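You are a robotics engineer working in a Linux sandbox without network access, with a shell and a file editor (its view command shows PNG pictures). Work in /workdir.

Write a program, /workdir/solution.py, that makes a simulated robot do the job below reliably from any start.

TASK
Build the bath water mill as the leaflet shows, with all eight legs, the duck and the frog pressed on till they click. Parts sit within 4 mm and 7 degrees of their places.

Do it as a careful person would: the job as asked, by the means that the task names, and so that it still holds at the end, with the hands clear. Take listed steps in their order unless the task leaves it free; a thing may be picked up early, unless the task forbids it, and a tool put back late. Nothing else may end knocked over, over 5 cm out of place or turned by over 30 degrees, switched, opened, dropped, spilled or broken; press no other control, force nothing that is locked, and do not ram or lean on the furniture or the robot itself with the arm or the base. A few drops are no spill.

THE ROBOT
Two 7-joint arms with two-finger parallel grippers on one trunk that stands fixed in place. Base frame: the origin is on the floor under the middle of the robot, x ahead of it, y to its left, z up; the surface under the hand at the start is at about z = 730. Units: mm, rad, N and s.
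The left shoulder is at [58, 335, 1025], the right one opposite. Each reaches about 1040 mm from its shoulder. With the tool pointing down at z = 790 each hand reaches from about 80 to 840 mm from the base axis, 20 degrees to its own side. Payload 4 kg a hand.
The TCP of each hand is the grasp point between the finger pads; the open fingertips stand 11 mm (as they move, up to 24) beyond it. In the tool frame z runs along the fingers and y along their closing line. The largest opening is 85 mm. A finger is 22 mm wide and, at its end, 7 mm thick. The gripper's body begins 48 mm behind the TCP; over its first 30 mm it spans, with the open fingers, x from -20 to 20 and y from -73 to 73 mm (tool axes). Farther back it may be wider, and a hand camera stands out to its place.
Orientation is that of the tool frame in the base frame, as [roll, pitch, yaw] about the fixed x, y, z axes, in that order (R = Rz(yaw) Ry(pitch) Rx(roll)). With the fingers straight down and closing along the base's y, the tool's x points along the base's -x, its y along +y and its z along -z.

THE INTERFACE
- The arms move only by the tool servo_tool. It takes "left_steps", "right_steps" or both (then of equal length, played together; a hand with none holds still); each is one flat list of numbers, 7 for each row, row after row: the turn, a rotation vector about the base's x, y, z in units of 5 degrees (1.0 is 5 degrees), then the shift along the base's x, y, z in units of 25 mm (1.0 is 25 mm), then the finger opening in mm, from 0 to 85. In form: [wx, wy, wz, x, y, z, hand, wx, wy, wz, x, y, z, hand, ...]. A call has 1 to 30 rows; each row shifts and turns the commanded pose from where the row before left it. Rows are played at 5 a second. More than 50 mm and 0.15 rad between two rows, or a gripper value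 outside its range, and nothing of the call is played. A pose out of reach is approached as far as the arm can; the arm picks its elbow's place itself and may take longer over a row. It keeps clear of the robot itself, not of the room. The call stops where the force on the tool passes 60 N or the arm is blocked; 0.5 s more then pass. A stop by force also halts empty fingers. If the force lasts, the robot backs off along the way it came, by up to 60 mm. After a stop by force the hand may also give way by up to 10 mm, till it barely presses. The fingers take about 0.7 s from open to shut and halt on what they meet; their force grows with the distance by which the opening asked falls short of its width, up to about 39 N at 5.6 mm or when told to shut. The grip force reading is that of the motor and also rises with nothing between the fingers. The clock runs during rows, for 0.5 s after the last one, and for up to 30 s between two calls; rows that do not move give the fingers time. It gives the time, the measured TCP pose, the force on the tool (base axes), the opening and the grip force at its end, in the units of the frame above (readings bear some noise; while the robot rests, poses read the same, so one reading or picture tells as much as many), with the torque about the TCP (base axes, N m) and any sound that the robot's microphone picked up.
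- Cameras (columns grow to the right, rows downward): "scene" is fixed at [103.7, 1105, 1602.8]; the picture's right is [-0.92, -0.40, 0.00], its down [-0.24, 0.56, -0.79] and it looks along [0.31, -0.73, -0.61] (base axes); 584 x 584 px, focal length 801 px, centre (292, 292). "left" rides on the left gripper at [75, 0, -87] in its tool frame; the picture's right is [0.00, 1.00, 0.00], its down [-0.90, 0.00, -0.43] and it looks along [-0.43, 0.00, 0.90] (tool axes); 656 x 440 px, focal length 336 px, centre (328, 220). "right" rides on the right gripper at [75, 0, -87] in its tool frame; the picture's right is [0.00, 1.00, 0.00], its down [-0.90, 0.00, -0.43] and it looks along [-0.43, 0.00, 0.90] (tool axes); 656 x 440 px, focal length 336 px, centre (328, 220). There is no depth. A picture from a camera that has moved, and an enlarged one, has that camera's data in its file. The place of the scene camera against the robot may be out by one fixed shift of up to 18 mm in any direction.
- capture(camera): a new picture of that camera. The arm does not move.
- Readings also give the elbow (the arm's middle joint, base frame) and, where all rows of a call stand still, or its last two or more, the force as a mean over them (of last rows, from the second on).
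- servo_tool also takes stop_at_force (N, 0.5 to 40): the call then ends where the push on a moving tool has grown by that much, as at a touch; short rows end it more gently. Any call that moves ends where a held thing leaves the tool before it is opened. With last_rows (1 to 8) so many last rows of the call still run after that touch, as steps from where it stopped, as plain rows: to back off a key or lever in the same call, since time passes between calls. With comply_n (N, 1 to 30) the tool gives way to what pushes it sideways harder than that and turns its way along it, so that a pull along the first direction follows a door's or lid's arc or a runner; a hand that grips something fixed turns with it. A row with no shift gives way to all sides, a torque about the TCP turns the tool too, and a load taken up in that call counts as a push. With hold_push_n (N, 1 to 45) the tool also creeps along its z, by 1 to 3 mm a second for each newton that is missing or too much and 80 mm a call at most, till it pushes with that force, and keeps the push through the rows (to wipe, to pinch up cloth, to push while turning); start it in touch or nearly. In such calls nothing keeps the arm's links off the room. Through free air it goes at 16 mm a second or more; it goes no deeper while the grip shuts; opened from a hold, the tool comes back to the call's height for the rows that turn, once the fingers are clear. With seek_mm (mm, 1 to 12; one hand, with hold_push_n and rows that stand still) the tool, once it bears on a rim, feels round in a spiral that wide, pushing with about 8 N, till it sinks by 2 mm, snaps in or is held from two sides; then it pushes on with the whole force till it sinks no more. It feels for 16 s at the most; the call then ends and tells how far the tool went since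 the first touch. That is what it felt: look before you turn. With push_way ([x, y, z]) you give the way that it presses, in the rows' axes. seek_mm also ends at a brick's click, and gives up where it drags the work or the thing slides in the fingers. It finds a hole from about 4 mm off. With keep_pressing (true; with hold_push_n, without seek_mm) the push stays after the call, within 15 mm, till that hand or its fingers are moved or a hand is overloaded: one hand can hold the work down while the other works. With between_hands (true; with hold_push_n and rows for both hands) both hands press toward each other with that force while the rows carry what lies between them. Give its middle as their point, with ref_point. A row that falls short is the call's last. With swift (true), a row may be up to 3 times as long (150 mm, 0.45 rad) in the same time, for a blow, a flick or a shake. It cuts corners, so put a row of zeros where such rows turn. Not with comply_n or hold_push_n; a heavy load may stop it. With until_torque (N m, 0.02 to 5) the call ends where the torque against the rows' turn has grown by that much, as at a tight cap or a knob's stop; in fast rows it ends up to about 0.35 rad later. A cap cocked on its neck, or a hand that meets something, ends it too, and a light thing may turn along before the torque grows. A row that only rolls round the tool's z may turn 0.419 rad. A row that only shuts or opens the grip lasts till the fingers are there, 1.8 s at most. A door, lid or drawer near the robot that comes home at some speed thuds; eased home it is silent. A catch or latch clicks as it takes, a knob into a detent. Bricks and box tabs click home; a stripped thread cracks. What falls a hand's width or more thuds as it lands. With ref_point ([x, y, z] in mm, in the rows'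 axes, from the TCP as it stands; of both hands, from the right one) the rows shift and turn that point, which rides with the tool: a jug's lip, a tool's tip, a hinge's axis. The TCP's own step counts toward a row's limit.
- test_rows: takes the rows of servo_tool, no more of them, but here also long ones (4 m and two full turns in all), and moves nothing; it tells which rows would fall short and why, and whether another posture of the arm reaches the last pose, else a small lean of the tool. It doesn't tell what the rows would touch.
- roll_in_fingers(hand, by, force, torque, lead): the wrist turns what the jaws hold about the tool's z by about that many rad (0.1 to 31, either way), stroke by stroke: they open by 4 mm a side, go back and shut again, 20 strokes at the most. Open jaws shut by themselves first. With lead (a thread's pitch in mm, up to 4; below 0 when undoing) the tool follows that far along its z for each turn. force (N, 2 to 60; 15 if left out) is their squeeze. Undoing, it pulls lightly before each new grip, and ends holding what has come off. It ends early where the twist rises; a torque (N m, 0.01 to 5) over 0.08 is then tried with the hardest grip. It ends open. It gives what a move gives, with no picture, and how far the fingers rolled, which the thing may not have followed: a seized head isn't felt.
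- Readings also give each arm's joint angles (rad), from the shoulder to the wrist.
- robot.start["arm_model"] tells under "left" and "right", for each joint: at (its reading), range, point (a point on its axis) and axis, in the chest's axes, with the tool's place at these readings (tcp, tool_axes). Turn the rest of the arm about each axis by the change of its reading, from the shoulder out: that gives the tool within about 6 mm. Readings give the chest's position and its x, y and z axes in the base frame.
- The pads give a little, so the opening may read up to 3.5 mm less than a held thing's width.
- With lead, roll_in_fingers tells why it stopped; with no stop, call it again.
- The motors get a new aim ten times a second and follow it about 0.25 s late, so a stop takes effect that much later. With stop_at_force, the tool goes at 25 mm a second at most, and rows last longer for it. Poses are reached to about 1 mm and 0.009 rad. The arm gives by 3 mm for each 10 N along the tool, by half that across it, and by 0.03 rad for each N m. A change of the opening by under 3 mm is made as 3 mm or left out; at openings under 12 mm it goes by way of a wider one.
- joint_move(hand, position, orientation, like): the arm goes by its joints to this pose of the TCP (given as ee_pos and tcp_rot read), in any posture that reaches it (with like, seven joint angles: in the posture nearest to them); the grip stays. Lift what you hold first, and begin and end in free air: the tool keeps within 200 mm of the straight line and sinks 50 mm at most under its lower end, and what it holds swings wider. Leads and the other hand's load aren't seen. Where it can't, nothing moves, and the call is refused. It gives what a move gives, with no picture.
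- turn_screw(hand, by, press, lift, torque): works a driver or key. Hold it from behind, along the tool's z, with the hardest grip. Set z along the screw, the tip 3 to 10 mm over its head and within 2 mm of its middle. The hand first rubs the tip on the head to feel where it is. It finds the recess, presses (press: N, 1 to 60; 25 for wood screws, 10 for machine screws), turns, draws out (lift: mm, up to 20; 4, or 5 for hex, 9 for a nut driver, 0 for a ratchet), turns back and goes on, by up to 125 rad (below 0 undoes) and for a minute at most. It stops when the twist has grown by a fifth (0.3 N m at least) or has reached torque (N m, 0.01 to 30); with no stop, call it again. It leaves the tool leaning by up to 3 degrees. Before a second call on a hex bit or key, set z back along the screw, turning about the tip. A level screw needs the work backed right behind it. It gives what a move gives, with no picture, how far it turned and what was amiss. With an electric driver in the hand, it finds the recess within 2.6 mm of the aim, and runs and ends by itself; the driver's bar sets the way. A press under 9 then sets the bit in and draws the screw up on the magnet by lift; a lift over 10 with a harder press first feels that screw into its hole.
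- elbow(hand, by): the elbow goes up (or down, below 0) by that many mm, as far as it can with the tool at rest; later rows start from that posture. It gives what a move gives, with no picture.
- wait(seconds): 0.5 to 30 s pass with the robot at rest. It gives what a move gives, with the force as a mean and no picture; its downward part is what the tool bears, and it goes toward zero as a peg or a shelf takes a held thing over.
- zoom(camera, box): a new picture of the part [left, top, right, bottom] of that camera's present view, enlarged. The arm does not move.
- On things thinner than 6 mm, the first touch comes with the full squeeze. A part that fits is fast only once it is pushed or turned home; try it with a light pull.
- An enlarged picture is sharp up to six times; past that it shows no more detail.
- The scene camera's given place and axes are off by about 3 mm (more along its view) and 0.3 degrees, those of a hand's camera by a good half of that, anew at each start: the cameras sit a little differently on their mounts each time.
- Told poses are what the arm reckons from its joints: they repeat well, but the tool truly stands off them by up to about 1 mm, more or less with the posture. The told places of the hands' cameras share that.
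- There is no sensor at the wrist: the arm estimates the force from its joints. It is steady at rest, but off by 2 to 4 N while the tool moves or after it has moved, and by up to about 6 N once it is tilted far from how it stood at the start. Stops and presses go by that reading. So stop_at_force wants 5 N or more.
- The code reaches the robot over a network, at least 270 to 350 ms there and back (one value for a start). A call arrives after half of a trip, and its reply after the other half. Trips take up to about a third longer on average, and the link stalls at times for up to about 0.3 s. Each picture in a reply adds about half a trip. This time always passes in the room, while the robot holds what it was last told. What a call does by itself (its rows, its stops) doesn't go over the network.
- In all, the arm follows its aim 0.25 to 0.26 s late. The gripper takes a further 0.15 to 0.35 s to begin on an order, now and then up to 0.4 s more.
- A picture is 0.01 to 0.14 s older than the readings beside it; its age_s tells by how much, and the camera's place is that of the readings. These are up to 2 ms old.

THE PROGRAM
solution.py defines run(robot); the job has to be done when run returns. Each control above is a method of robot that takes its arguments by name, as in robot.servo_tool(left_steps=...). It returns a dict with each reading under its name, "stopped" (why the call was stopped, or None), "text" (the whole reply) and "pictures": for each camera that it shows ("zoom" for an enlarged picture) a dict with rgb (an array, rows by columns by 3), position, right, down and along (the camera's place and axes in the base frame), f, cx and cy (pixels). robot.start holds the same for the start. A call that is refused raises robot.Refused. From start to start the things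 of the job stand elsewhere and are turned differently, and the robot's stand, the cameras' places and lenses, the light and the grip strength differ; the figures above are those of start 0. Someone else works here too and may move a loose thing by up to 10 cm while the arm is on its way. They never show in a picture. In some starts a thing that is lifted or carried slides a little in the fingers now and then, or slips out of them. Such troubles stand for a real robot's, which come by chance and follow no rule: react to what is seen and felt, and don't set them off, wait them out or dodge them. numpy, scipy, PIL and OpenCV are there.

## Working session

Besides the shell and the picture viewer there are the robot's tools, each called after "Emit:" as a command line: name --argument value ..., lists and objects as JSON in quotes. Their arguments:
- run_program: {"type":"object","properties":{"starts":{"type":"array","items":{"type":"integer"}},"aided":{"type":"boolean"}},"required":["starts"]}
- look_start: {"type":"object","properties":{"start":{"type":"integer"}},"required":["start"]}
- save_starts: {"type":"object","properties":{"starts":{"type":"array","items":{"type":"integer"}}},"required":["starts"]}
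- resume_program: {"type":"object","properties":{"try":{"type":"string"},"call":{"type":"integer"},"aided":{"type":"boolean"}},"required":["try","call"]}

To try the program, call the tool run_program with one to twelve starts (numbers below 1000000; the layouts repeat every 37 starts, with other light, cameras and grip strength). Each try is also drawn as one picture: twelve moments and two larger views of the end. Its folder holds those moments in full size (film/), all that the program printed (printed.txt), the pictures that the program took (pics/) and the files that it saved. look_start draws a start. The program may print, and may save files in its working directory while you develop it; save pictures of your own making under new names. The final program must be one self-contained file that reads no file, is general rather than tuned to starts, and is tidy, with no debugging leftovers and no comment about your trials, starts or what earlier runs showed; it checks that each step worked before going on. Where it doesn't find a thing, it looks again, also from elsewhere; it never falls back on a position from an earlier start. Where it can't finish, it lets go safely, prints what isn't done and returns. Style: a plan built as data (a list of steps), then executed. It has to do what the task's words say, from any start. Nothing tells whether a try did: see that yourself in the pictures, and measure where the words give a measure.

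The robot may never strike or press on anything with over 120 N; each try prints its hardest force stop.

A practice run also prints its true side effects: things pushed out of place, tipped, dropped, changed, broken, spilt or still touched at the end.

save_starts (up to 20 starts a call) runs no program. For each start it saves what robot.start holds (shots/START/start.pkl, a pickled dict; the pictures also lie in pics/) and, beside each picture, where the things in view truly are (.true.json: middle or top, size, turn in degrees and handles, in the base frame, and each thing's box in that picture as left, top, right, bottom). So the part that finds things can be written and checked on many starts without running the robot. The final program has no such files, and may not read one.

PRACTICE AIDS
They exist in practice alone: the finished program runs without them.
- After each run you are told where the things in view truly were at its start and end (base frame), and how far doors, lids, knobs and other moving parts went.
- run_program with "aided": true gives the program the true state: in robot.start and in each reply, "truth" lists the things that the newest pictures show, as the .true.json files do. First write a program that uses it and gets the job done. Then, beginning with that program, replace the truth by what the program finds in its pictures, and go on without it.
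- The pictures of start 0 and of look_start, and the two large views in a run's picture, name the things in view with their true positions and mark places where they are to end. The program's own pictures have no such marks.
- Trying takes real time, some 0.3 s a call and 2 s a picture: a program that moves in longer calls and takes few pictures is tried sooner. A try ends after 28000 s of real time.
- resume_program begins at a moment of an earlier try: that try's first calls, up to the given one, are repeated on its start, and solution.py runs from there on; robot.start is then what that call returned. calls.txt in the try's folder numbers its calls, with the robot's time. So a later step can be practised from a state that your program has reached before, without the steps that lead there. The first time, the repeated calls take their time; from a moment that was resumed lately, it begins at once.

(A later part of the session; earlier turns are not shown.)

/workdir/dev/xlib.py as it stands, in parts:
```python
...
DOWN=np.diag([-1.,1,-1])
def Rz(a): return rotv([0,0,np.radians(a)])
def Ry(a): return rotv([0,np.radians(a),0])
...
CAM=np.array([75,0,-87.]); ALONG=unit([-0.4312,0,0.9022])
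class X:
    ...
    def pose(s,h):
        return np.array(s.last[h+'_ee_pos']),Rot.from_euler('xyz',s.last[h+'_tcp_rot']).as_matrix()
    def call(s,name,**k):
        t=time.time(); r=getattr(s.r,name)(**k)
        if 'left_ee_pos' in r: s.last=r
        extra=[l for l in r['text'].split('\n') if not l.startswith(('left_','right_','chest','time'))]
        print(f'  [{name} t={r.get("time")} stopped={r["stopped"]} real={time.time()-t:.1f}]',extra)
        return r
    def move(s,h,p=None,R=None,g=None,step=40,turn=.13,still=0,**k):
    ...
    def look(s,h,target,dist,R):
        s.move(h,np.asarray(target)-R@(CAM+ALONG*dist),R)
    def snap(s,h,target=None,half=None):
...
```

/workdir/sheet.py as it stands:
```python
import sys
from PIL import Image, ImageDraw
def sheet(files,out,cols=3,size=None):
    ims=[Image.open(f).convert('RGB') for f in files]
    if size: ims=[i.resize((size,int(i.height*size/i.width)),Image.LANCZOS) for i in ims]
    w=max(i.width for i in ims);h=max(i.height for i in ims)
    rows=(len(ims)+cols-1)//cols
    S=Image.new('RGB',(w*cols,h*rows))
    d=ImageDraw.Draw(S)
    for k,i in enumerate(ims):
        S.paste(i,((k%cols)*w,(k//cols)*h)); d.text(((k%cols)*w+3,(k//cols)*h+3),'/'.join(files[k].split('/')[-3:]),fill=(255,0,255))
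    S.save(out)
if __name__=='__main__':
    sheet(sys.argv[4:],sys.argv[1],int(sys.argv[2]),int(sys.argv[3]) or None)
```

```bash
cd /workdir; d=$(ls -d runs/*|tail -1); cat $d/printed.txt | cut -c1-250; ls $d/pics | grep png | tr '\n' ' '
```

```text
  [servo_tool t=1.7 stopped=None real=0.5] ["right joints allow a turn about the tool's z of: [6.283, -0.873]"]
  move right [ 482.9 -304.8  871.3] err [-1.1  0.2 -0.1] [0.34 0.1  0.05] F [-1.9, 1.5, 1.4] T [-0.1, -0.33, 0.41] w 85.1 0.0 q [-0.314, 0.888, -0.688, 1.372, 0.393, 1.487, 2.737]
  [capture t=None stopped=None real=0.6] ['taken']
  [zoom t=None stopped=None real=0.4] ['3.36 times; it has an f, cx and cy of its own']
   truth: ['green mill leg', 'red mill leg', 'green mill leg'] 16
  [servo_tool t=5.0 stopped=None real=0.6] ["right joints allow a turn about the tool's z of: [6.283, -1.396]"]
  move right [ 400.8 -304.7  862.3] err [0.3 0.3 0.1] [-0.2  -0.18 -0.55] F [0.9, 1.1, 0.7] T [-0.09, -0.02, -0.02] w 85.1 0.1 q [-0.445, 0.323, -0.665, 2.349, 0.757, 0.361, 2.274]
  [capture t=None stopped=None real=0.5] ['taken']
  [zoom t=None stopped=None real=0.5] ['3.36 times; it has an f, cx and cy of its own']
   truth: ['green mill leg', 'red mill leg', 'green mill leg'] 16
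  [servo_tool t=9.0 stopped=None real=0.7] ["right joints allow a turn about the tool's z of: [6.283, -0.175]"]
  move right [ 599.4 -340.2  864.4] err [ 0.4 -0.2 -0. ] [ 0.08 -0.02  0.28] F [0.0, 0.0, 0.7] T [-0.1, 0.06, 0.25] w 85.1 0.0 q [-0.208, 1.14, -0.641, 0.763, 0.49, 1.796, 2.918]
  [capture t=None stopped=None real=0.4] ['taken']
  [zoom t=None stopped=None real=0.4] ['4.32 times; it has an f, cx and cy of its own']
   truth: ['green mill leg', 'red mill leg', 'green mill leg'] 16
  [servo_tool t=12.3 stopped=None real=0.7] ["right joints allow a turn about the tool's z of: [6.283, -1.047]"]
  move right [ 515.7 -340.3  856.2] err [ 0.2 -0.3  1. ] [ 0.03 -0.18 -0.08] F [-1.8, 0.3, -0.9] T [-0.04, -0.41, 0.05] w 85.1 0.1 q [-0.667, 0.656, -0.934, 2.011, 0.993, 0.653, 2.258]
  [capture t=None stopped=None real=0.6] ['taken']
  [zoom t=None stopped=None real=0.5] ['4.33 times; it has an f, cx and cy of its own']
   truth: ['green mill leg', 'red mill leg', 'green mill leg'] 16
  [servo_tool t=15.7 stopped=None real=0.6] ["right joints allow a turn about the tool's z of: [6.283, -1.047]"]
  move right [ 459.5 -196.4  871. ] err [-0.5  0.6  0.6] [-0.02  0.38  0.1 ] F [0.7, -0.5, 1.4] T [0.12, 0.01, 0.19] w 85.1 0.0 q [-0.227, 0.984, -0.965, 1.393, 0.508, 1.508, 2.386]
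  [capture t=None stopped=None real=0.6] ['taken']
  [zoom t=None stopped=None real=0.5] ['3.36 times; it has an f, cx and cy of its own']
   truth: ['green mill leg', 'red mill leg', 'green mill leg'] 16
  [servo_tool t=19.1 stopped=None real=0.7] ["right joints allow a turn about the tool's z of: [6.283, -1.745]"]
  move right [ 376.9 -197.8  861.1] err [ 0.4 -0.8 -0.1] [-0.09  0.1  -0.11] F [-0.8, 1.7, 0.8] T [-0.24, -0.06, -0.17] w 85.1 0.2 q [-0.124, 0.382, -0.792, 2.318, 0.951, 0.522, 1.703]
  [capture t=None stopped=None real=0.6] ['taken']
  [zoom t=None stopped=None real=0.5] ['3.35 times; it has an f, cx and cy of its own']
   truth: ['green mill leg', 'red mill leg', 'green mill leg'] 16
  [servo_tool t=23.5 stopped=None real=1.1] ['right hand out of reach, approached as far as the arm can: row 7 (row 7: joint 6 at its end (1 is at the shoulder); short by 15.0 mm and 0.035 rad)', "right joints allow a turn about the tool's z of: [5.7
  move right [ 626.7 -125.9  891.4] err [-14.3  -3.9  -2. ] [ 0.19 -2.71 -0.05] F [-0.5, 0.5, 0.9] T [-0.26, -0.05, 0.25] w 85.1 0.0 q [0.223, 1.307, -0.803, 0.216, 0.611, 2.039, 2.714]
  [capture t=None stopped=None real=0.5] ['taken']
  [zoom t=None stopped=None real=0.5] ['2.30 times; it has an f, cx and cy of its own']
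   truth: ['green mill leg', 'red mill leg', 'green mill leg'] 16
  [servo_tool t=27.1 stopped=None real=0.7] ["right joints allow a turn about the tool's z of: [6.283, -1.222]"]
  move right [ 557.7 -121.7  884.2] err [0.2 0.3 0. ] [0.03 0.28 0.21] F [-0.8, 0.3, -0.1] T [-0.03, -0.17, 0.04] w 85.1 0.0 q [0.01, 0.682, -0.717, 1.672, 0.791, 0.846, 2.068]
  [capture t=None stopped=None real=0.5] ['taken']
  [zoom t=None stopped=None real=0.5] ['2.33 times; it has an f, cx and cy of its own']
   truth: ['green mill leg', 'red mill leg', 'green mill leg'] 16
  [servo_tool t=31.3 stopped=None real=1.0] ['right hand out of reach, approached as far as the arm can: row 5 (row 5: joint 4 at its end (1 is at the shoulder); short by 28.0 mm and 0.087 rad)', "right joints allow a turn about the tool's z of: [5.9
  move right [ 692.1 -176.7  877.2] err [-57.9  23.3   2.8] [  0.   -11.88  -0.21] F [-1.6, -0.5, 1.0] T [0.02, -0.23, 0.18] w 85.1 0.0 q [0.211, 1.365, -0.691, 0.019, 0.632, 1.984, 2.897]
  [capture t=None stopped=None real=0.6] ['taken']
  [zoom t=None stopped=None real=0.5] ['1.72 times; it has an f, cx and cy of its own']
   truth: ['green mill leg', 'red mill leg', 'green mill leg'] 16
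  [servo_tool t=34.7 stopped=None real=0.7] ["right joints allow a turn about the tool's z of: [6.283, -0.873]"]
  move right [ 666.7 -199.7  865.6] err [0.2 0.3 0.4] [-0.31 -0.01 -0.12] F [-1.4, -1.3, -0.1] T [0.15, -0.16, -0.01] w 85.1 0.1 q [-0.173, 0.887, -0.805, 1.403, 0.881, 0.949, 2.302]
  [capture t=None stopped=None real=0.5] ['taken']
  [zoom t=None stopped=None real=0.5] ['1.68 times; it has an f, cx and cy of its own']
   truth: ['green mill leg', 'red mill leg', 'green mill leg'] 16
  [servo_tool t=38.1 stopped=None real=0.7] ["right joints allow a turn about the tool's z of: [6.109, -1.222]"]
  move right [ 448.9 -299.5 1000.7] err [-1.1  0.5  0.7] [ 0.32 -0.52  0.21] F [-1.1, -1.2, 0.7] T [0.21, -0.15, -0.03] w 85.1 0.0 q [-0.721, 0.461, -1.147, 1.714, 0.44, 1.248, 2.618]
  [servo_tool t=40.0 stopped=None real=0.7] ["left joints allow a turn about the tool's z of: [0.698, -6.283]"]
  move left [514.2 341.9 886.4] err [ 0.2 -0.1 -1. ] [-0.29 -0.02  0.17] F [-1.8, -2.8, 0.2] T [0.35, -0.28, -0.13] w 85.1 0.1 q [-0.396, 0.97, -0.82, 1.215, 0.515, 1.634, 2.747]
  [capture t=None stopped=None real=0.5] ['taken']
  [zoom t=None stopped=None real=0.5] ['3.33 times; it has an f, cx and cy of its own']
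   truth: ['green mill leg', 'red mill leg', 'green mill leg'] 16
  [servo_tool t=44.1 stopped=None real=1.0] ["left joints allow a turn about the tool's z of: [1.571, -4.538]"]
  move left [411.9 341.7 867.5] err [-0.3 -0.3  0.5] [0.34 0.02 0.13] F [0.5, -0.6, -0.2] T [0.05, -0.07, 0.14] w 85.1 0.0 q [-0.702, 0.326, -0.796, 2.477, 1.641, 0.244, 1.539]
  [capture t=None stopped=None real=1.0] ['taken']
  [zoom t=None stopped=None real=0.5] ['3.36 times; it has an f, cx and cy of its own']
   truth: ['green mill leg', 'red mill leg', 'green mill leg'] 16
  [servo_tool t=48.7 stopped=None real=1.3] ["left joints allow a turn about the tool's z of: [0.349, -6.283]"]
  move left [455.7 528.2 860.4] err [-0.3  1.2 -0. ] [-0.19 -0.19  0.06] F [-1.9, -1.7, 0.7] T [0.21, -0.25, -0.09] w 85.1 0.1 q [-0.805, 1.004, -0.923, 1.344, 0.728, 1.611, 2.965]
  [capture t=None stopped=None real=0.6] ['taken']
  [zoom t=None stopped=None real=0.5] ['4.31 times; it has an f, cx and cy of its own']
   truth: ['green mill leg', 'red mill leg', 'green mill leg'] 16
  [servo_tool t=52.1 stopped=None real=0.8] ["left joints allow a turn about the tool's z of: [0.524, -6.283]"]
  move left [354.5 525.2 839.5] err [ 0.3 -1.8 -0.5] [0.45 0.19 0.12] F [0.5, 0.2, -0.2] T [0.02, 0.0, -0.06] w 85.1 0.1 q [-1.679, 0.7, -1.161, 2.416, 1.503, 0.351, 2.45]
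  [capture t=None stopped=None real=0.5] ['taken']
  [zoom t=None stopped=None real=0.6] ['4.31 times; it has an f, cx and cy of its own']
   truth: ['green mill leg', 'red mill leg', 'green mill leg'] 16
  [servo_tool t=56.5 stopped=None real=1.1] ["left joints allow a turn about the tool's z of: [0.0, -6.283]"]
  move left [639.  371.5 875.5] err [-0.   1.5  1.1] [-0.34 -0.08  0.19] F [-0.9, -1.5, 0.0] T [0.04, -0.05, -0.07] w 85.1 0.1 q [-0.176, 1.307, -0.906, 0.353, 0.81, 2.042, 3.028]
  [capture t=None stopped=None real=0.6] ['taken']
  [zoom t=None stopped=None real=0.5] ['1.68 times; it has an f, cx and cy of its own']
   truth: ['green mill leg', 'red mill leg', 'green mill leg'] 16
  [servo_tool t=60.5 stopped=None real=0.9] ["left joints allow a turn about the tool's z of: [1.047, -6.283]"]
  move left [537.5 370.1 854. ] err [ 0.3  0.1 -0. ] [0.24 0.13 0.08] F [-0.4, -0.6, 0.6] T [0.03, -0.02, 0.18] w 85.1 0.1 q [-0.81, 0.717, -1.023, 2.112, 1.442, 0.576, 1.934]
  [capture t=None stopped=None real=0.5] ['taken']
  [zoom t=None stopped=None real=0.5] ['1.68 times; it has an f, cx and cy of its own']
   truth: ['green mill leg', 'red mill leg', 'green mill leg'] 16
  [servo_tool t=65.1 stopped=None real=1.2] ['left hand out of reach, approached as far as the arm can: row 8 (row 8: joint 6 at its end (1 is at the shoulder); short by 5.0 mm and 0.017 rad)', "left joints allow a turn about the tool's z of: [0.349,
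  move left [620.3 102.9 862.6] err [-1.7  2.9 -0.8] [-0.19 -1.11  0.11] F [-1.6, -2.3, -1.7] T [0.29, 0.0, -0.19] w 85.1 0.1 q [0.269, 1.368, -0.822, 0.168, 0.627, 2.039, 2.7]
  [capture t=None stopped=None real=0.7] ['taken']
  [zoom t=None stopped=None real=0.5] ['1.37 times; it has an f, cx and cy of its own']
   truth: ['green mill leg', 'red mill leg', 'green mill leg'] 16
  [servo_tool t=69.3 stopped=None real=1.2] ["left joints allow a turn about the tool's z of: [1.571, -6.283]"]
  move left [520.4 101.  842.7] err [ 0.2  1.  -0.3] [ 0.08 -0.1   0.13] F [-0.6, 1.4, -0.1] T [-0.25, -0.18, 0.03] w 85.1 0.0 q [0.298, 0.609, -0.438, 1.967, 1.178, 0.539, 1.496]
  [capture t=None stopped=None real=0.5] ['taken']
  [zoom t=None stopped=None real=0.5] ['1.37 times; it has an f, cx and cy of its own']
   truth: ['green mill leg', 'red mill leg', 'green mill leg'] 16
000_left.png 000_right.png 000_scene.png 002_right.png 003_zoom.png 005_right.png 007_zoom.png 009_right.png 010_zoom.png 013_right.png 014_zoom.png 016_right.png 017_zoom.png 020_right.png 021_zoom.png 023_right.png 024_zoom.png 027_right.png 028_zoom.png 031_right.png 032_zoom.png 034_right.png 035_zoom.png 039_left.png 040_zoom.png 043_left.png 044_zoom.png 046_left.png 047_zoom.png 050_left.png 051_zoom.png 054_left.png 055_zoom.png 057_left.png 058_zoom.png 061_left.png 062_zoom.png 064_left.png 065_zoom.png 
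```

```bash
cd /workdir; d=runs/005_start0/pics; python3 sheet.py tmp/a.png 3 0 $d/{003,007,010,014,017,021,024,028,035}_zoom.png; python3 sheet.py tmp/b.png 3 0 $d/{040,044,047,051,055,058,062,065}_zoom.png $d/043_left.png
```

```text
(no output)
```

View /workdir/tmp/a.png

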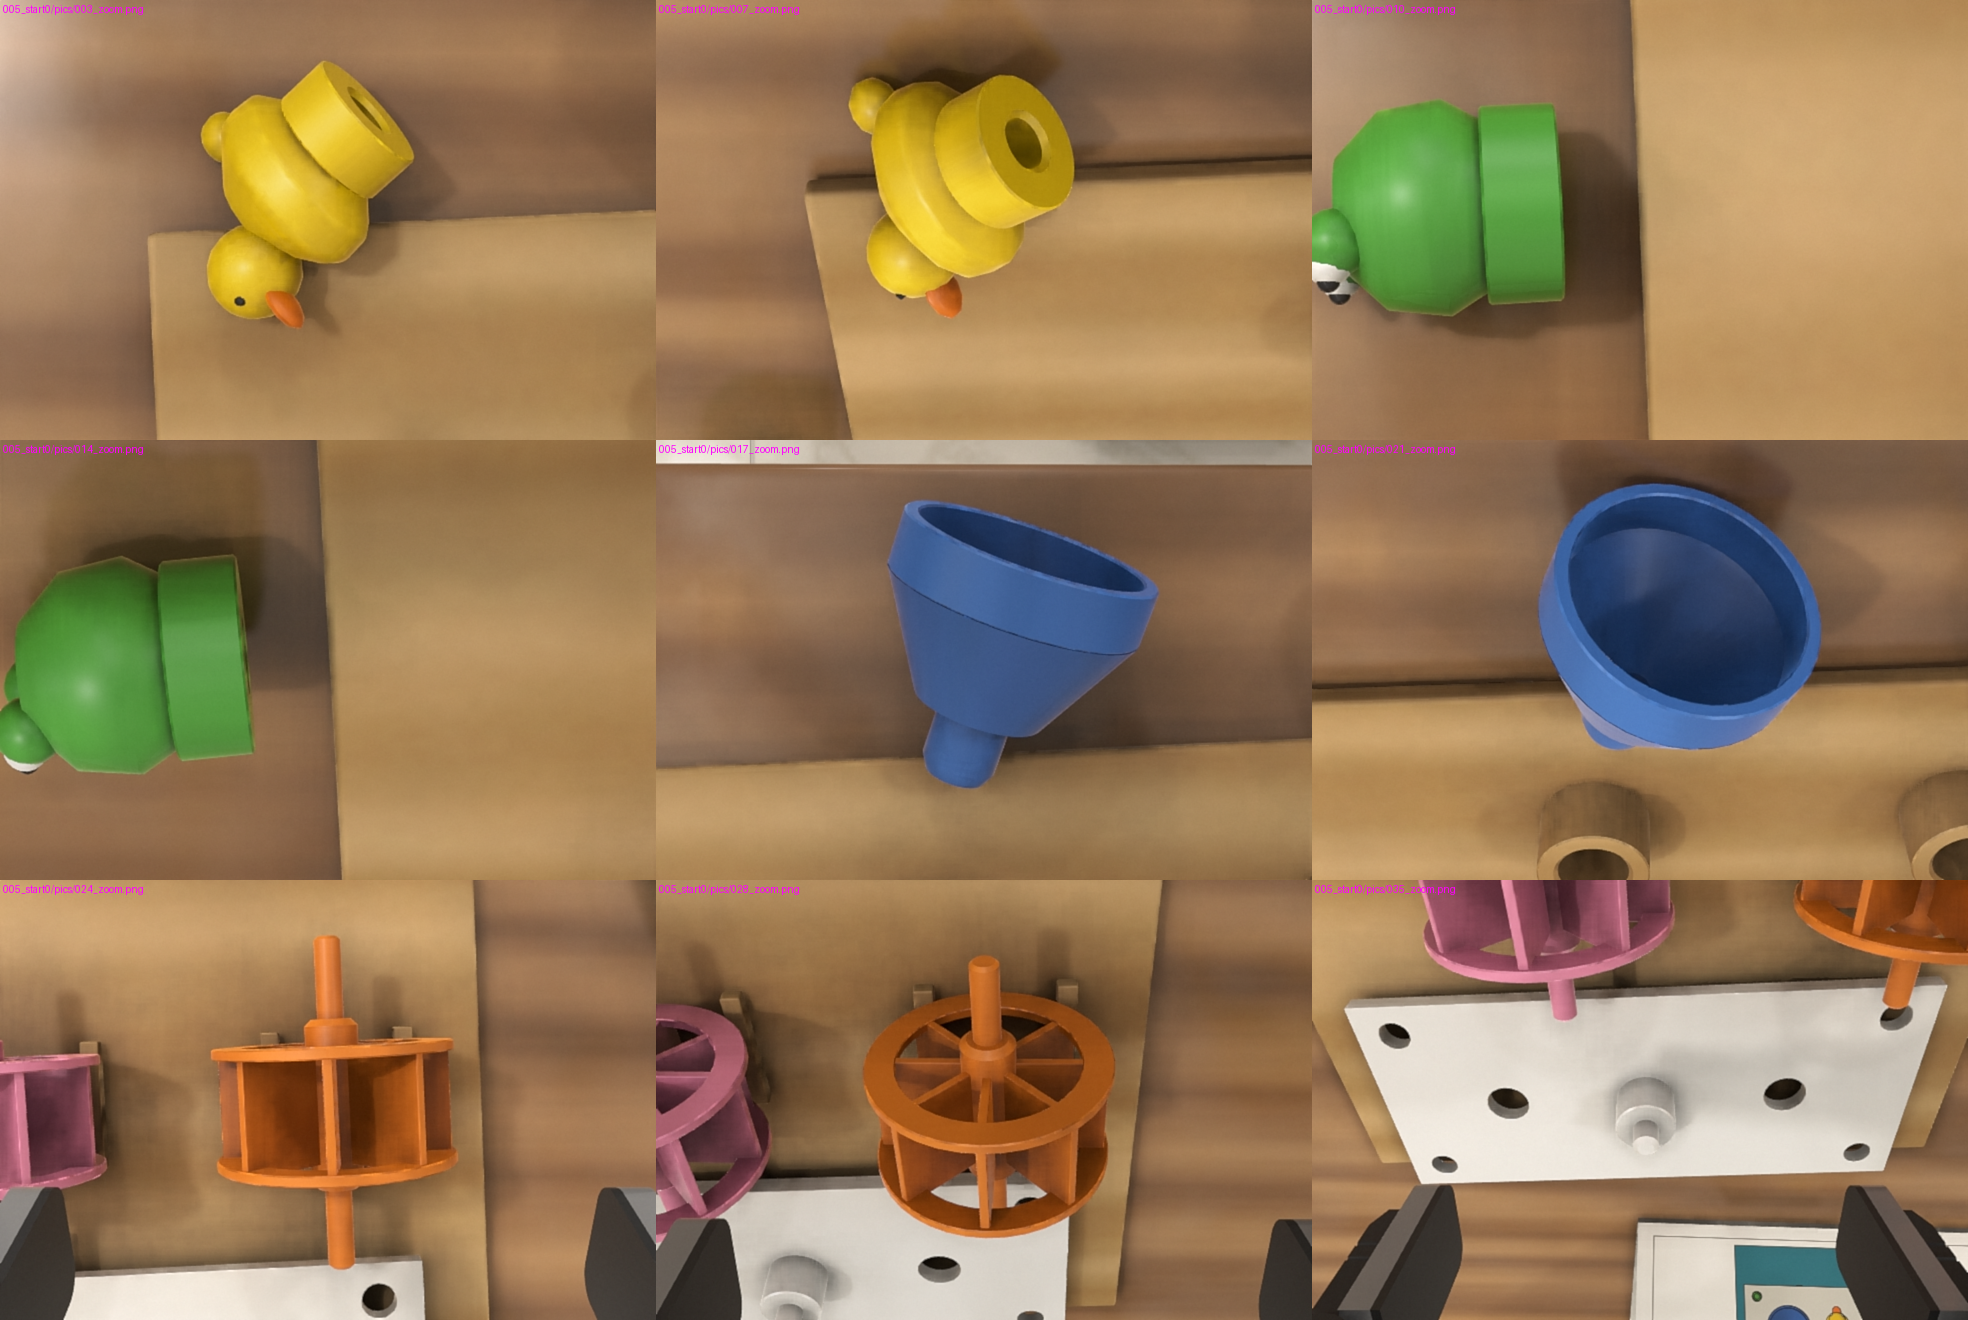

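View /workdir/tmp/b.png

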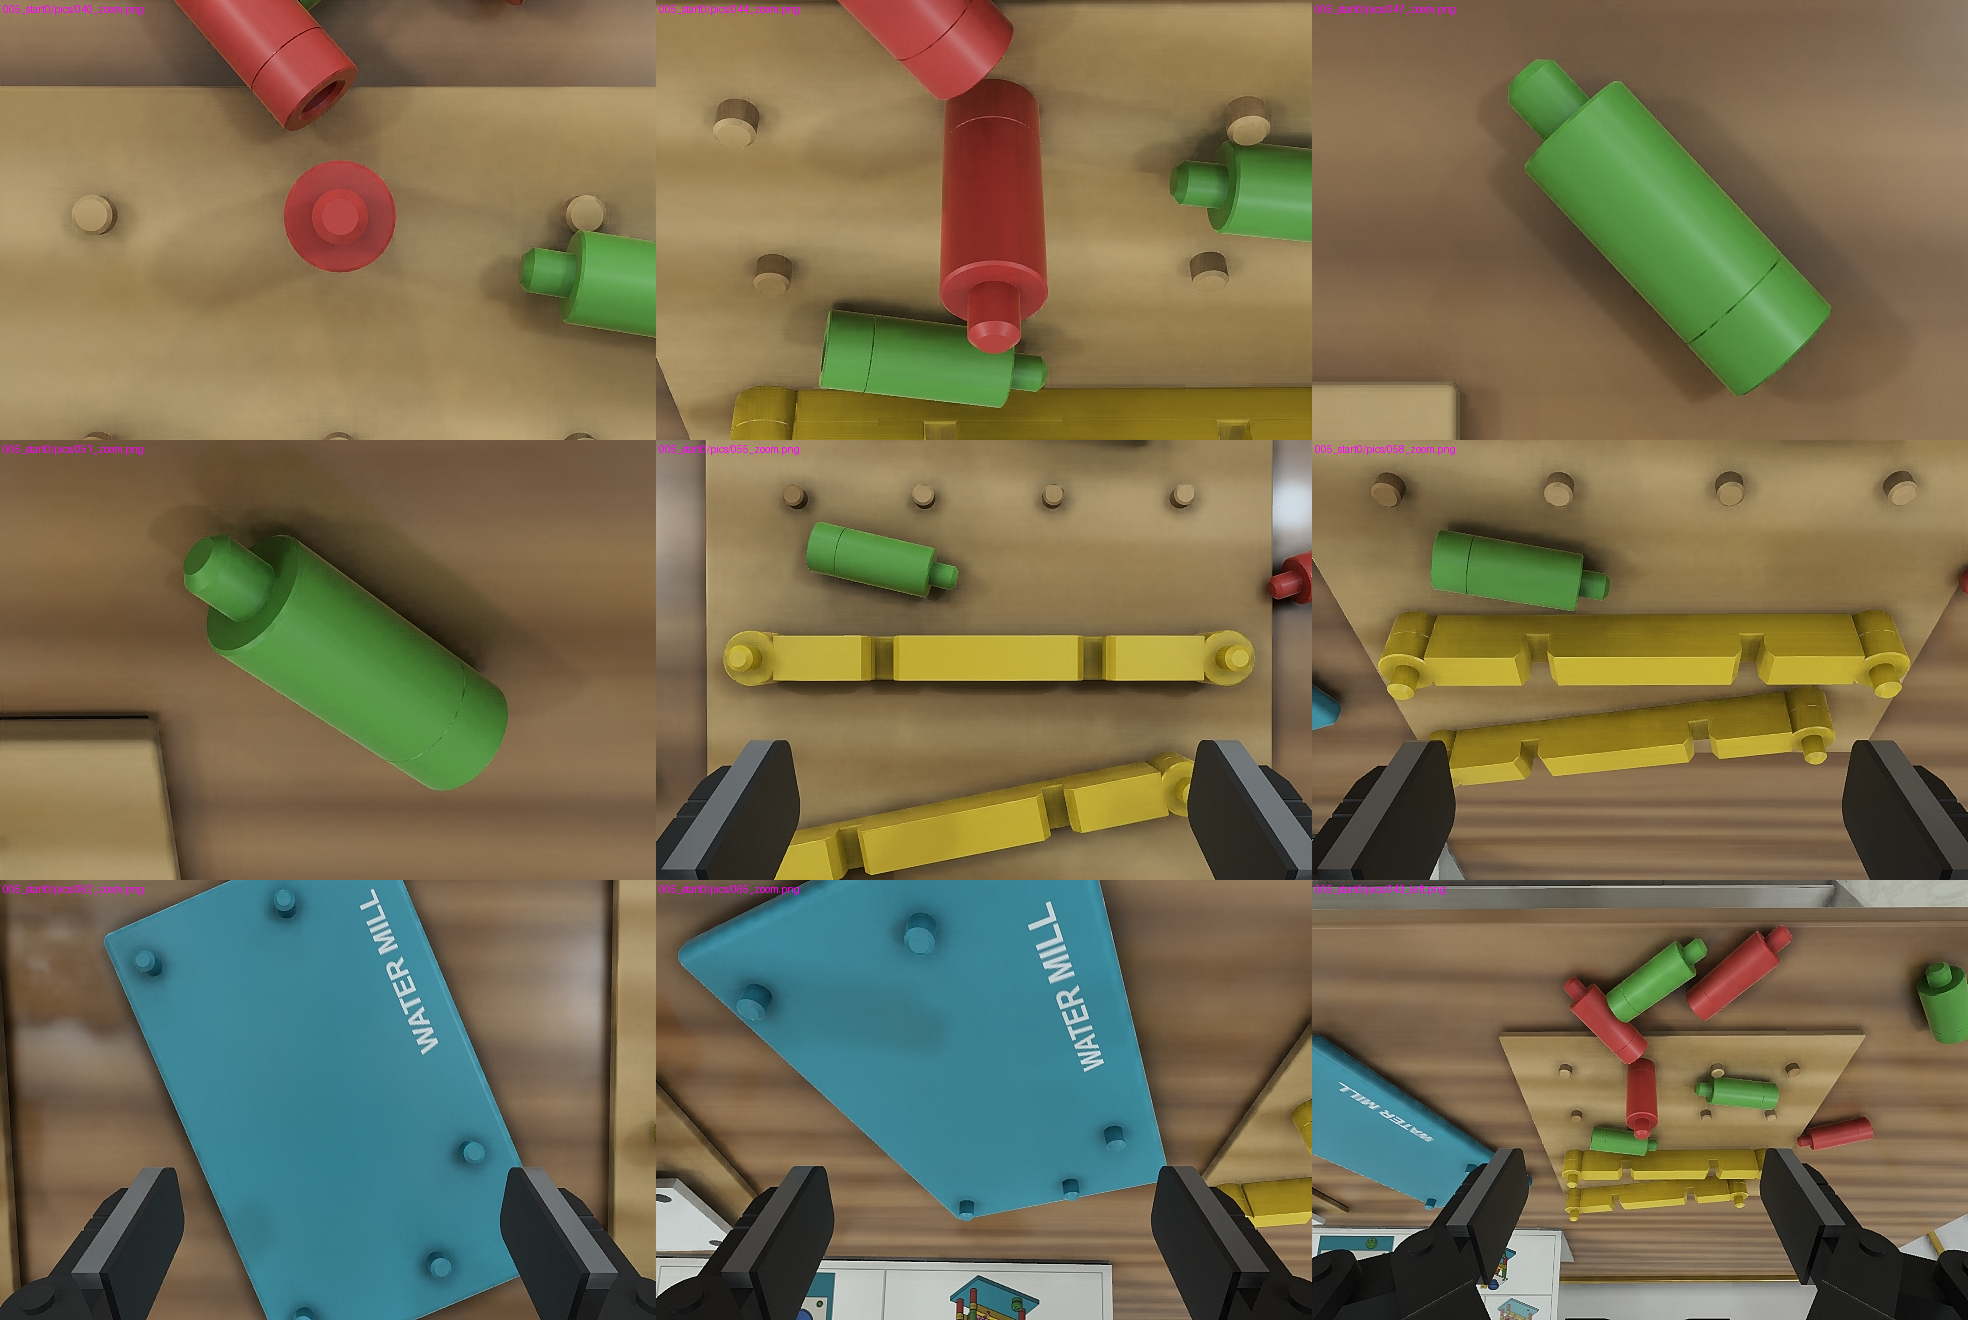

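```bash
cd /workdir; cat > dev/e2.py <<'E'
import cv2,sys,io,contextlib
def blob(p,lo,hi,z,ymax):
    hsv=cv2.cvtColor(p['rgb'],cv2.COLOR_RGB2HSV)
    m=((hsv[...,0]>=lo)&(hsv[...,0]<=hi)&(hsv[...,1]>150)).astype('u1')
    n,l,st,c=cv2.connectedComponentsWithStats(m); best=None
    for i in range(1,n):
        d=p['along']+p['right']*(c[i][0]-p['cx'])/p['f']+p['down']*(c[i][1]-p['cy'])/p['f']
        P=p['position']+d*(z-p['position'][2])/d[2]
        if P[1]<ymax and P[0]<700 and (best is None or st[i,4]>best[0]): best=(st[i,4],P)
    return best[1]
def zm(x,h,target,half):
    p,R=x.pose(h); c=p+R@CAM; q=R.T@(np.asarray(target)-c); d=q@ALONG
    u=328+335.7*q[1]/d; v=220+335.7*(q@np.array([-0.9022,0,-0.4312]))/d; hh=335.7*half/d
    x.call('zoom',camera=h,box=[float(max(0,u-hh*1.49)),float(max(0,v-hh)),float(min(656,u+hh*1.49)),float(min(440,v+hh))])
def run(robot):
  with open('log.txt','w') as f, contextlib.redirect_stdout(f):
    x=X(robot)
    x.move('left',[400,450,1050],DOWN)
    x.look('right',[500,-330,750],350,Ry(15)@DOWN); p=x.snap('right')['pictures']['right']
    duck=blob(p,22,32,760,-330); frog=blob(p,40,70,755,-330); print(duck,frog)
    for tgt in (duck,frog):
        for R in (Ry(25)@DOWN, Ry(-40)@DOWN, Rz(70)@Ry(-35)@DOWN, Rz(110)@Ry(-20)@DOWN, Rz(35)@Ry(-50)@DOWN):
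            p,_=x.pose('right'); x.move('right',[p[0],p[1],900])
            x.look('right',tgt,230,R); zm(x,'right',tgt,36)
    x.move('right',[430,-330,950],DOWN)
    for tgt,half in (([430,-225,766],45),([553,-228,774],60),([661,-307,755],90),([520,-310,740],170),([460,-25,744],110)):
        for R in (Ry(10)@DOWN, Ry(-30)@DOWN, Rz(70)@Ry(-25)@DOWN):
            x.look('right',tgt,250 if half<100 else 330,R); zm(x,'right',tgt,half)
    x.move('right',[430,-330,1000],DOWN)
    for tgt,half in (([560,270,755],80),([500,270,740],150),([460,-25,744],110)):
        for R in (Ry(15)@DOWN, Ry(-35)@DOWN, Rz(-70)@Ry(-25)@DOWN):
            x.look('left',tgt,250 if half<100 else 330,R); zm(x,'left',tgt,half)
    # gripper pictures: left looks at right
    x.move('left',[420,330,1000],Rz(-90)@Ry(-64.5)@DOWN)
    x.move('right',[420,-100,980],DOWN)
    for R in (DOWN,Rz(90)@DOWN):
        for g in (85,55,30,0):
            x.move('right',[420,-100,980],R,g=g,still=5); print('GRIP',x.last['right_ee_pos'],x.last['right_tcp_rot'],x.last['right_grip_width'])
            zm(x,'left',[420,-100,1050],110)
            if R is DOWN: x.snap('right')
        x.snap('left')
    print(x.last['text'])
E
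cat dev/xlib.py dev/e2.py > solution.py
cat > dev/col.py <<'E'
import json,pickle,numpy as np,cv2
out={}
for s in range(27):
    st=pickle.load(open(f'shots/{s}/start.pkl','rb'))
    for cam in ('left','right'):
        p=st['pictures'][cam]; rgb=p['rgb']
        T=json.load(open(f'shots/{s}/pics/000_{cam}.true.json'))['things']
        hsv=cv2.cvtColor(rgb,cv2.COLOR_RGB2HSV_FULL)
        m=(hsv[...,0]<35)&(hsv[...,1]>50)&(hsv[...,1]<170)&(hsv[...,2]>50)
        wood=np.median(rgb[m],0)
        line=f'{s} {cam[0]} wood {wood.astype(int)}'
        for t in T:
            q=np.array(t['centre'])-p['position']; d=q@p['along']; u=int(p['cx']+p['f']*(q@p['right'])/d); v=int(p['cy']+p['f']*(q@p['down'])/d)
            if 3<u<650 and 3<v<260: out.setdefault(t['name'],[]).append((np.median(rgb[v-2:v+3,u-2:u+3].reshape(-1,3),0),wood))
        if s%3==0: print(line)
for k,v in out.items():
    c=np.array([a for a,b in v]); w=np.array([b for a,b in v])
    for nm,cc in (('raw',c),('bal',c/w*w.mean(0))):
        h=cv2.cvtColor((cc[None]/255).astype('f4'),cv2.COLOR_RGB2HSV)[0]; h[:,0]=(h[:,0]+60)%360-60
        print(k,nm,len(v),np.round(np.percentile(h,[3,50,97],axis=0).T,2).tolist())
E
python3 dev/col.py
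```

```text
0 l wood [125 101  73]
0 r wood [161 124  87]
3 l wood [136  97  63]
3 r wood [128 100  69]
6 l wood [128  97  71]
6 r wood [138 104  74]
9 l wood [137  99  67]
9 r wood [127  92  63]
12 l wood [122 106  82]
12 r wood [133  97  69]
15 l wood [144 107  72]
15 r wood [159 119  82]
18 l wood [143 110  83]
18 r wood [139 104  76]
21 l wood [131  99  67]
21 r wood [132  98  67]
24 l wood [126  94  63]
24 r wood [140 107  73]
water mill base raw 49 [[181.23, 189.5, 195.58], [0.46, 0.56, 0.62], [0.51, 0.6, 0.78]]
water mill base bal 49 [[187.32, 189.49, 191.17], [0.49, 0.56, 0.59], [0.54, 0.64, 0.7]]
yellow notched beam raw 40 [[43.53, 47.02, 50.39], [0.69, 0.74, 0.78], [0.74, 0.81, 0.99]]
yellow notched beam bal 40 [[45.75, 46.68, 48.0], [0.69, 0.74, 0.76], [0.79, 0.84, 0.91]]
orange paddle wheel raw 28 [[21.75, 25.27, 27.46], [0.7, 0.79, 0.96], [0.21, 0.68, 0.86]]
orange paddle wheel bal 28 [[22.42, 25.57, 27.13], [0.7, 0.8, 0.96], [0.24, 0.69, 0.84]]
blue mill hopper raw 47 [[216.0, 220.0, 240.0], [0.33, 0.61, 0.8], [0.04, 0.23, 0.62]]
blue mill hopper bal 47 [[215.54, 219.96, 239.81], [0.37, 0.63, 0.8], [0.05, 0.23, 0.62]]
red mill leg raw 86 [[-0.65, 3.12, 5.39], [0.54, 0.64, 0.72], [0.57, 0.71, 0.84]]
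red mill leg bal 86 [[1.91, 2.93, 3.81], [0.55, 0.63, 0.69], [0.58, 0.73, 0.8]]
green mill leg raw 99 [[94.78, 102.08, 112.89], [0.46, 0.53, 0.59], [0.48, 0.6, 0.75]]
green mill leg bal 99 [[99.76, 102.37, 104.78], [0.46, 0.53, 0.58], [0.51, 0.61, 0.69]]
pink paddle wheel raw 25 [[-25.85, -13.64, -5.85], [0.32, 0.43, 0.54], [0.24, 0.65, 0.91]]
pink paddle wheel bal 25 [[-17.16, -14.15, -10.65], [0.32, 0.43, 0.52], [0.26, 0.66, 0.87]]
white mill deck raw 6 [[21.65, 31.39, 48.65], [0.08, 0.12, 0.21], [0.56, 0.66, 0.81]]
white mill deck bal 6 [[29.57, 30.89, 36.1], [0.11, 0.14, 0.15], [0.62, 0.7, 0.72]]
```

Emit:
run_program --starts '[23]'

```text
start 23: the program ran to its end; ended at 171 s after 107 calls; force stops 0; side effects: none; picture: runs/006_start23/film.png
truly, at the start (base frame, mm): water mill base middle [460.0, -25.0, 744.0], turned -82.0 degrees; yellow notched beam middle [560.0, 270.0, 755.0], turned -90.0 degrees; yellow notched beam middle [625.0, 270.0, 755.0], turned -90.0 degrees; orange paddle wheel middle [553.0, -228.0, 774.0], turned -88.0 degrees; pink paddle wheel middle [556.0, -335.0, 774.0], turned -88.0 degrees; white mill deck middle [661.0, -307.0, 764.0], turned -88.0 degrees; blue mill hopper middle [430.0, -225.0, 766.0], turned -88.0 degrees; blue mill hopper middle [433.0, -315.0, 766.0], turned -88.0 degrees; red mill leg middle [510.0, 417.0, 740.0], turned 17.0 degrees; green mill leg middle [504.0, 264.0, 748.0], turned 101.0 degrees; red mill leg middle [401.0, 422.0, 741.0], turned 124.0 degrees; green mill leg middle [419.0, 218.0, 748.0], turned 81.0 degrees; red mill leg middle [516.0, 217.0, 749.0], turned 35.0 degrees; green mill leg middle [348.0, 262.0, 740.0], turned -131.0 degrees; red mill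 leg middle [340.0, 326.0, 740.0], turned 37.0 degrees; green mill leg middle [523.0, 134.0, 746.0], turned -38.0 degrees
truly, at the end (base frame, mm): water mill base middle [460.0, -25.0, 744.0], turned -82.0 degrees; yellow notched beam middle [625.0, 270.0, 755.0], turned -90.0 degrees; orange paddle wheel middle [553.0, -228.0, 774.0], turned -88.0 degrees; pink paddle wheel middle [556.0, -335.0, 774.0], turned -88.0 degrees; white mill deck middle [661.0, -307.0, 764.0], turned -88.0 degrees; blue mill hopper middle [430.0, -225.0, 766.0], turned -88.0 degrees; blue mill hopper middle [433.0, -315.0, 766.0], turned -88.0 degrees; red mill leg middle [401.0, 422.0, 741.0], turned 124.0 degrees; green mill leg middle [419.0, 218.0, 748.0], turned 81.0 degrees; green mill leg middle [348.0, 262.0, 740.0], turned -131.0 degrees; red mill leg middle [340.0, 326.0, 740.0], turned 37.0 degrees; green mill leg middle [523.0, 134.0, 746.0], turned -38.0 degrees; yellow duck figure middle [444.0, -409.0, 763.0], turned -88.0 degrees; green frog figure middle [518.0, -430.0, 758.0], turned -46.0 degrees; mill leg board middle [535.0, 270.0, 737.0], turned -90.0 degrees; mill wheel board middle [551.0, -311.0, 743.0], turned -88.0 degrees
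```

```bash
cd /workdir; d=runs/006_start23; ls $d; ls $d/pics | grep png | tr '\n' ' '; grep -c reach $d/log.txt; grep GRIP $d/log.txt; z=($(ls $d/pics/*zoom.png)); python3 sheet.py tmp/a.png 4 480 ${z[@]:0:12};  python3 sheet.py tmp/b.png 4 480 ${z[@]:13:15} ${z[29]}; python3 sheet.py tmp/c.png 4 480 ${z[@]:34:8} $(ls $d/pics/*right.png | tail -4)
```

```text
calls.txt
film
film.png
log.txt
pics
printed.txt
solution.py
000_left.png 000_right.png 000_scene.png 004_right.png 007_zoom.png 011_zoom.png 015_zoom.png 018_zoom.png 022_zoom.png 025_zoom.png 029_zoom.png 033_zoom.png 036_zoom.png 040_zoom.png 044_zoom.png 047_zoom.png 049_zoom.png 052_zoom.png 054_zoom.png 057_zoom.png 059_zoom.png 062_zoom.png 064_zoom.png 067_zoom.png 069_zoom.png 072_zoom.png 074_zoom.png 077_zoom.png 079_zoom.png 083_zoom.png 086_zoom.png 088_zoom.png 091_zoom.png 093_zoom.png 096_zoom.png 098_zoom.png 101_zoom.png 103_zoom.png 108_zoom.png 109_right.png 111_zoom.png 112_right.png 115_zoom.png 116_right.png 118_zoom.png 119_right.png 120_left.png 123_zoom.png 125_zoom.png 127_zoom.png 129_zoom.png 130_left.png 9
GRIP [420.3, -99.2, 979.6] [3.134, 0.004, -3.139] 85.0
GRIP [420.0, -100.0, 979.8] [-3.136, -0.005, 3.135] 55.3
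GRIP [419.9, -100.1, 979.8] [-3.14, 0.001, -3.14] 30.4
GRIP [420.3, -100.1, 981.1] [3.137, 0.0, -3.14] 0.0
GRIP [420.2, -100.6, 979.4] [3.14, 0.001, -1.571] 85.0
GRIP [419.8, -99.8, 979.4] [-3.137, 0.005, -1.571] 55.3
GRIP [419.8, -100.0, 980.5] [3.141, -0.007, -1.571] 30.4
GRIP [419.8, -100.0, 980.6] [3.138, 0.002, -1.571] 0.0
```

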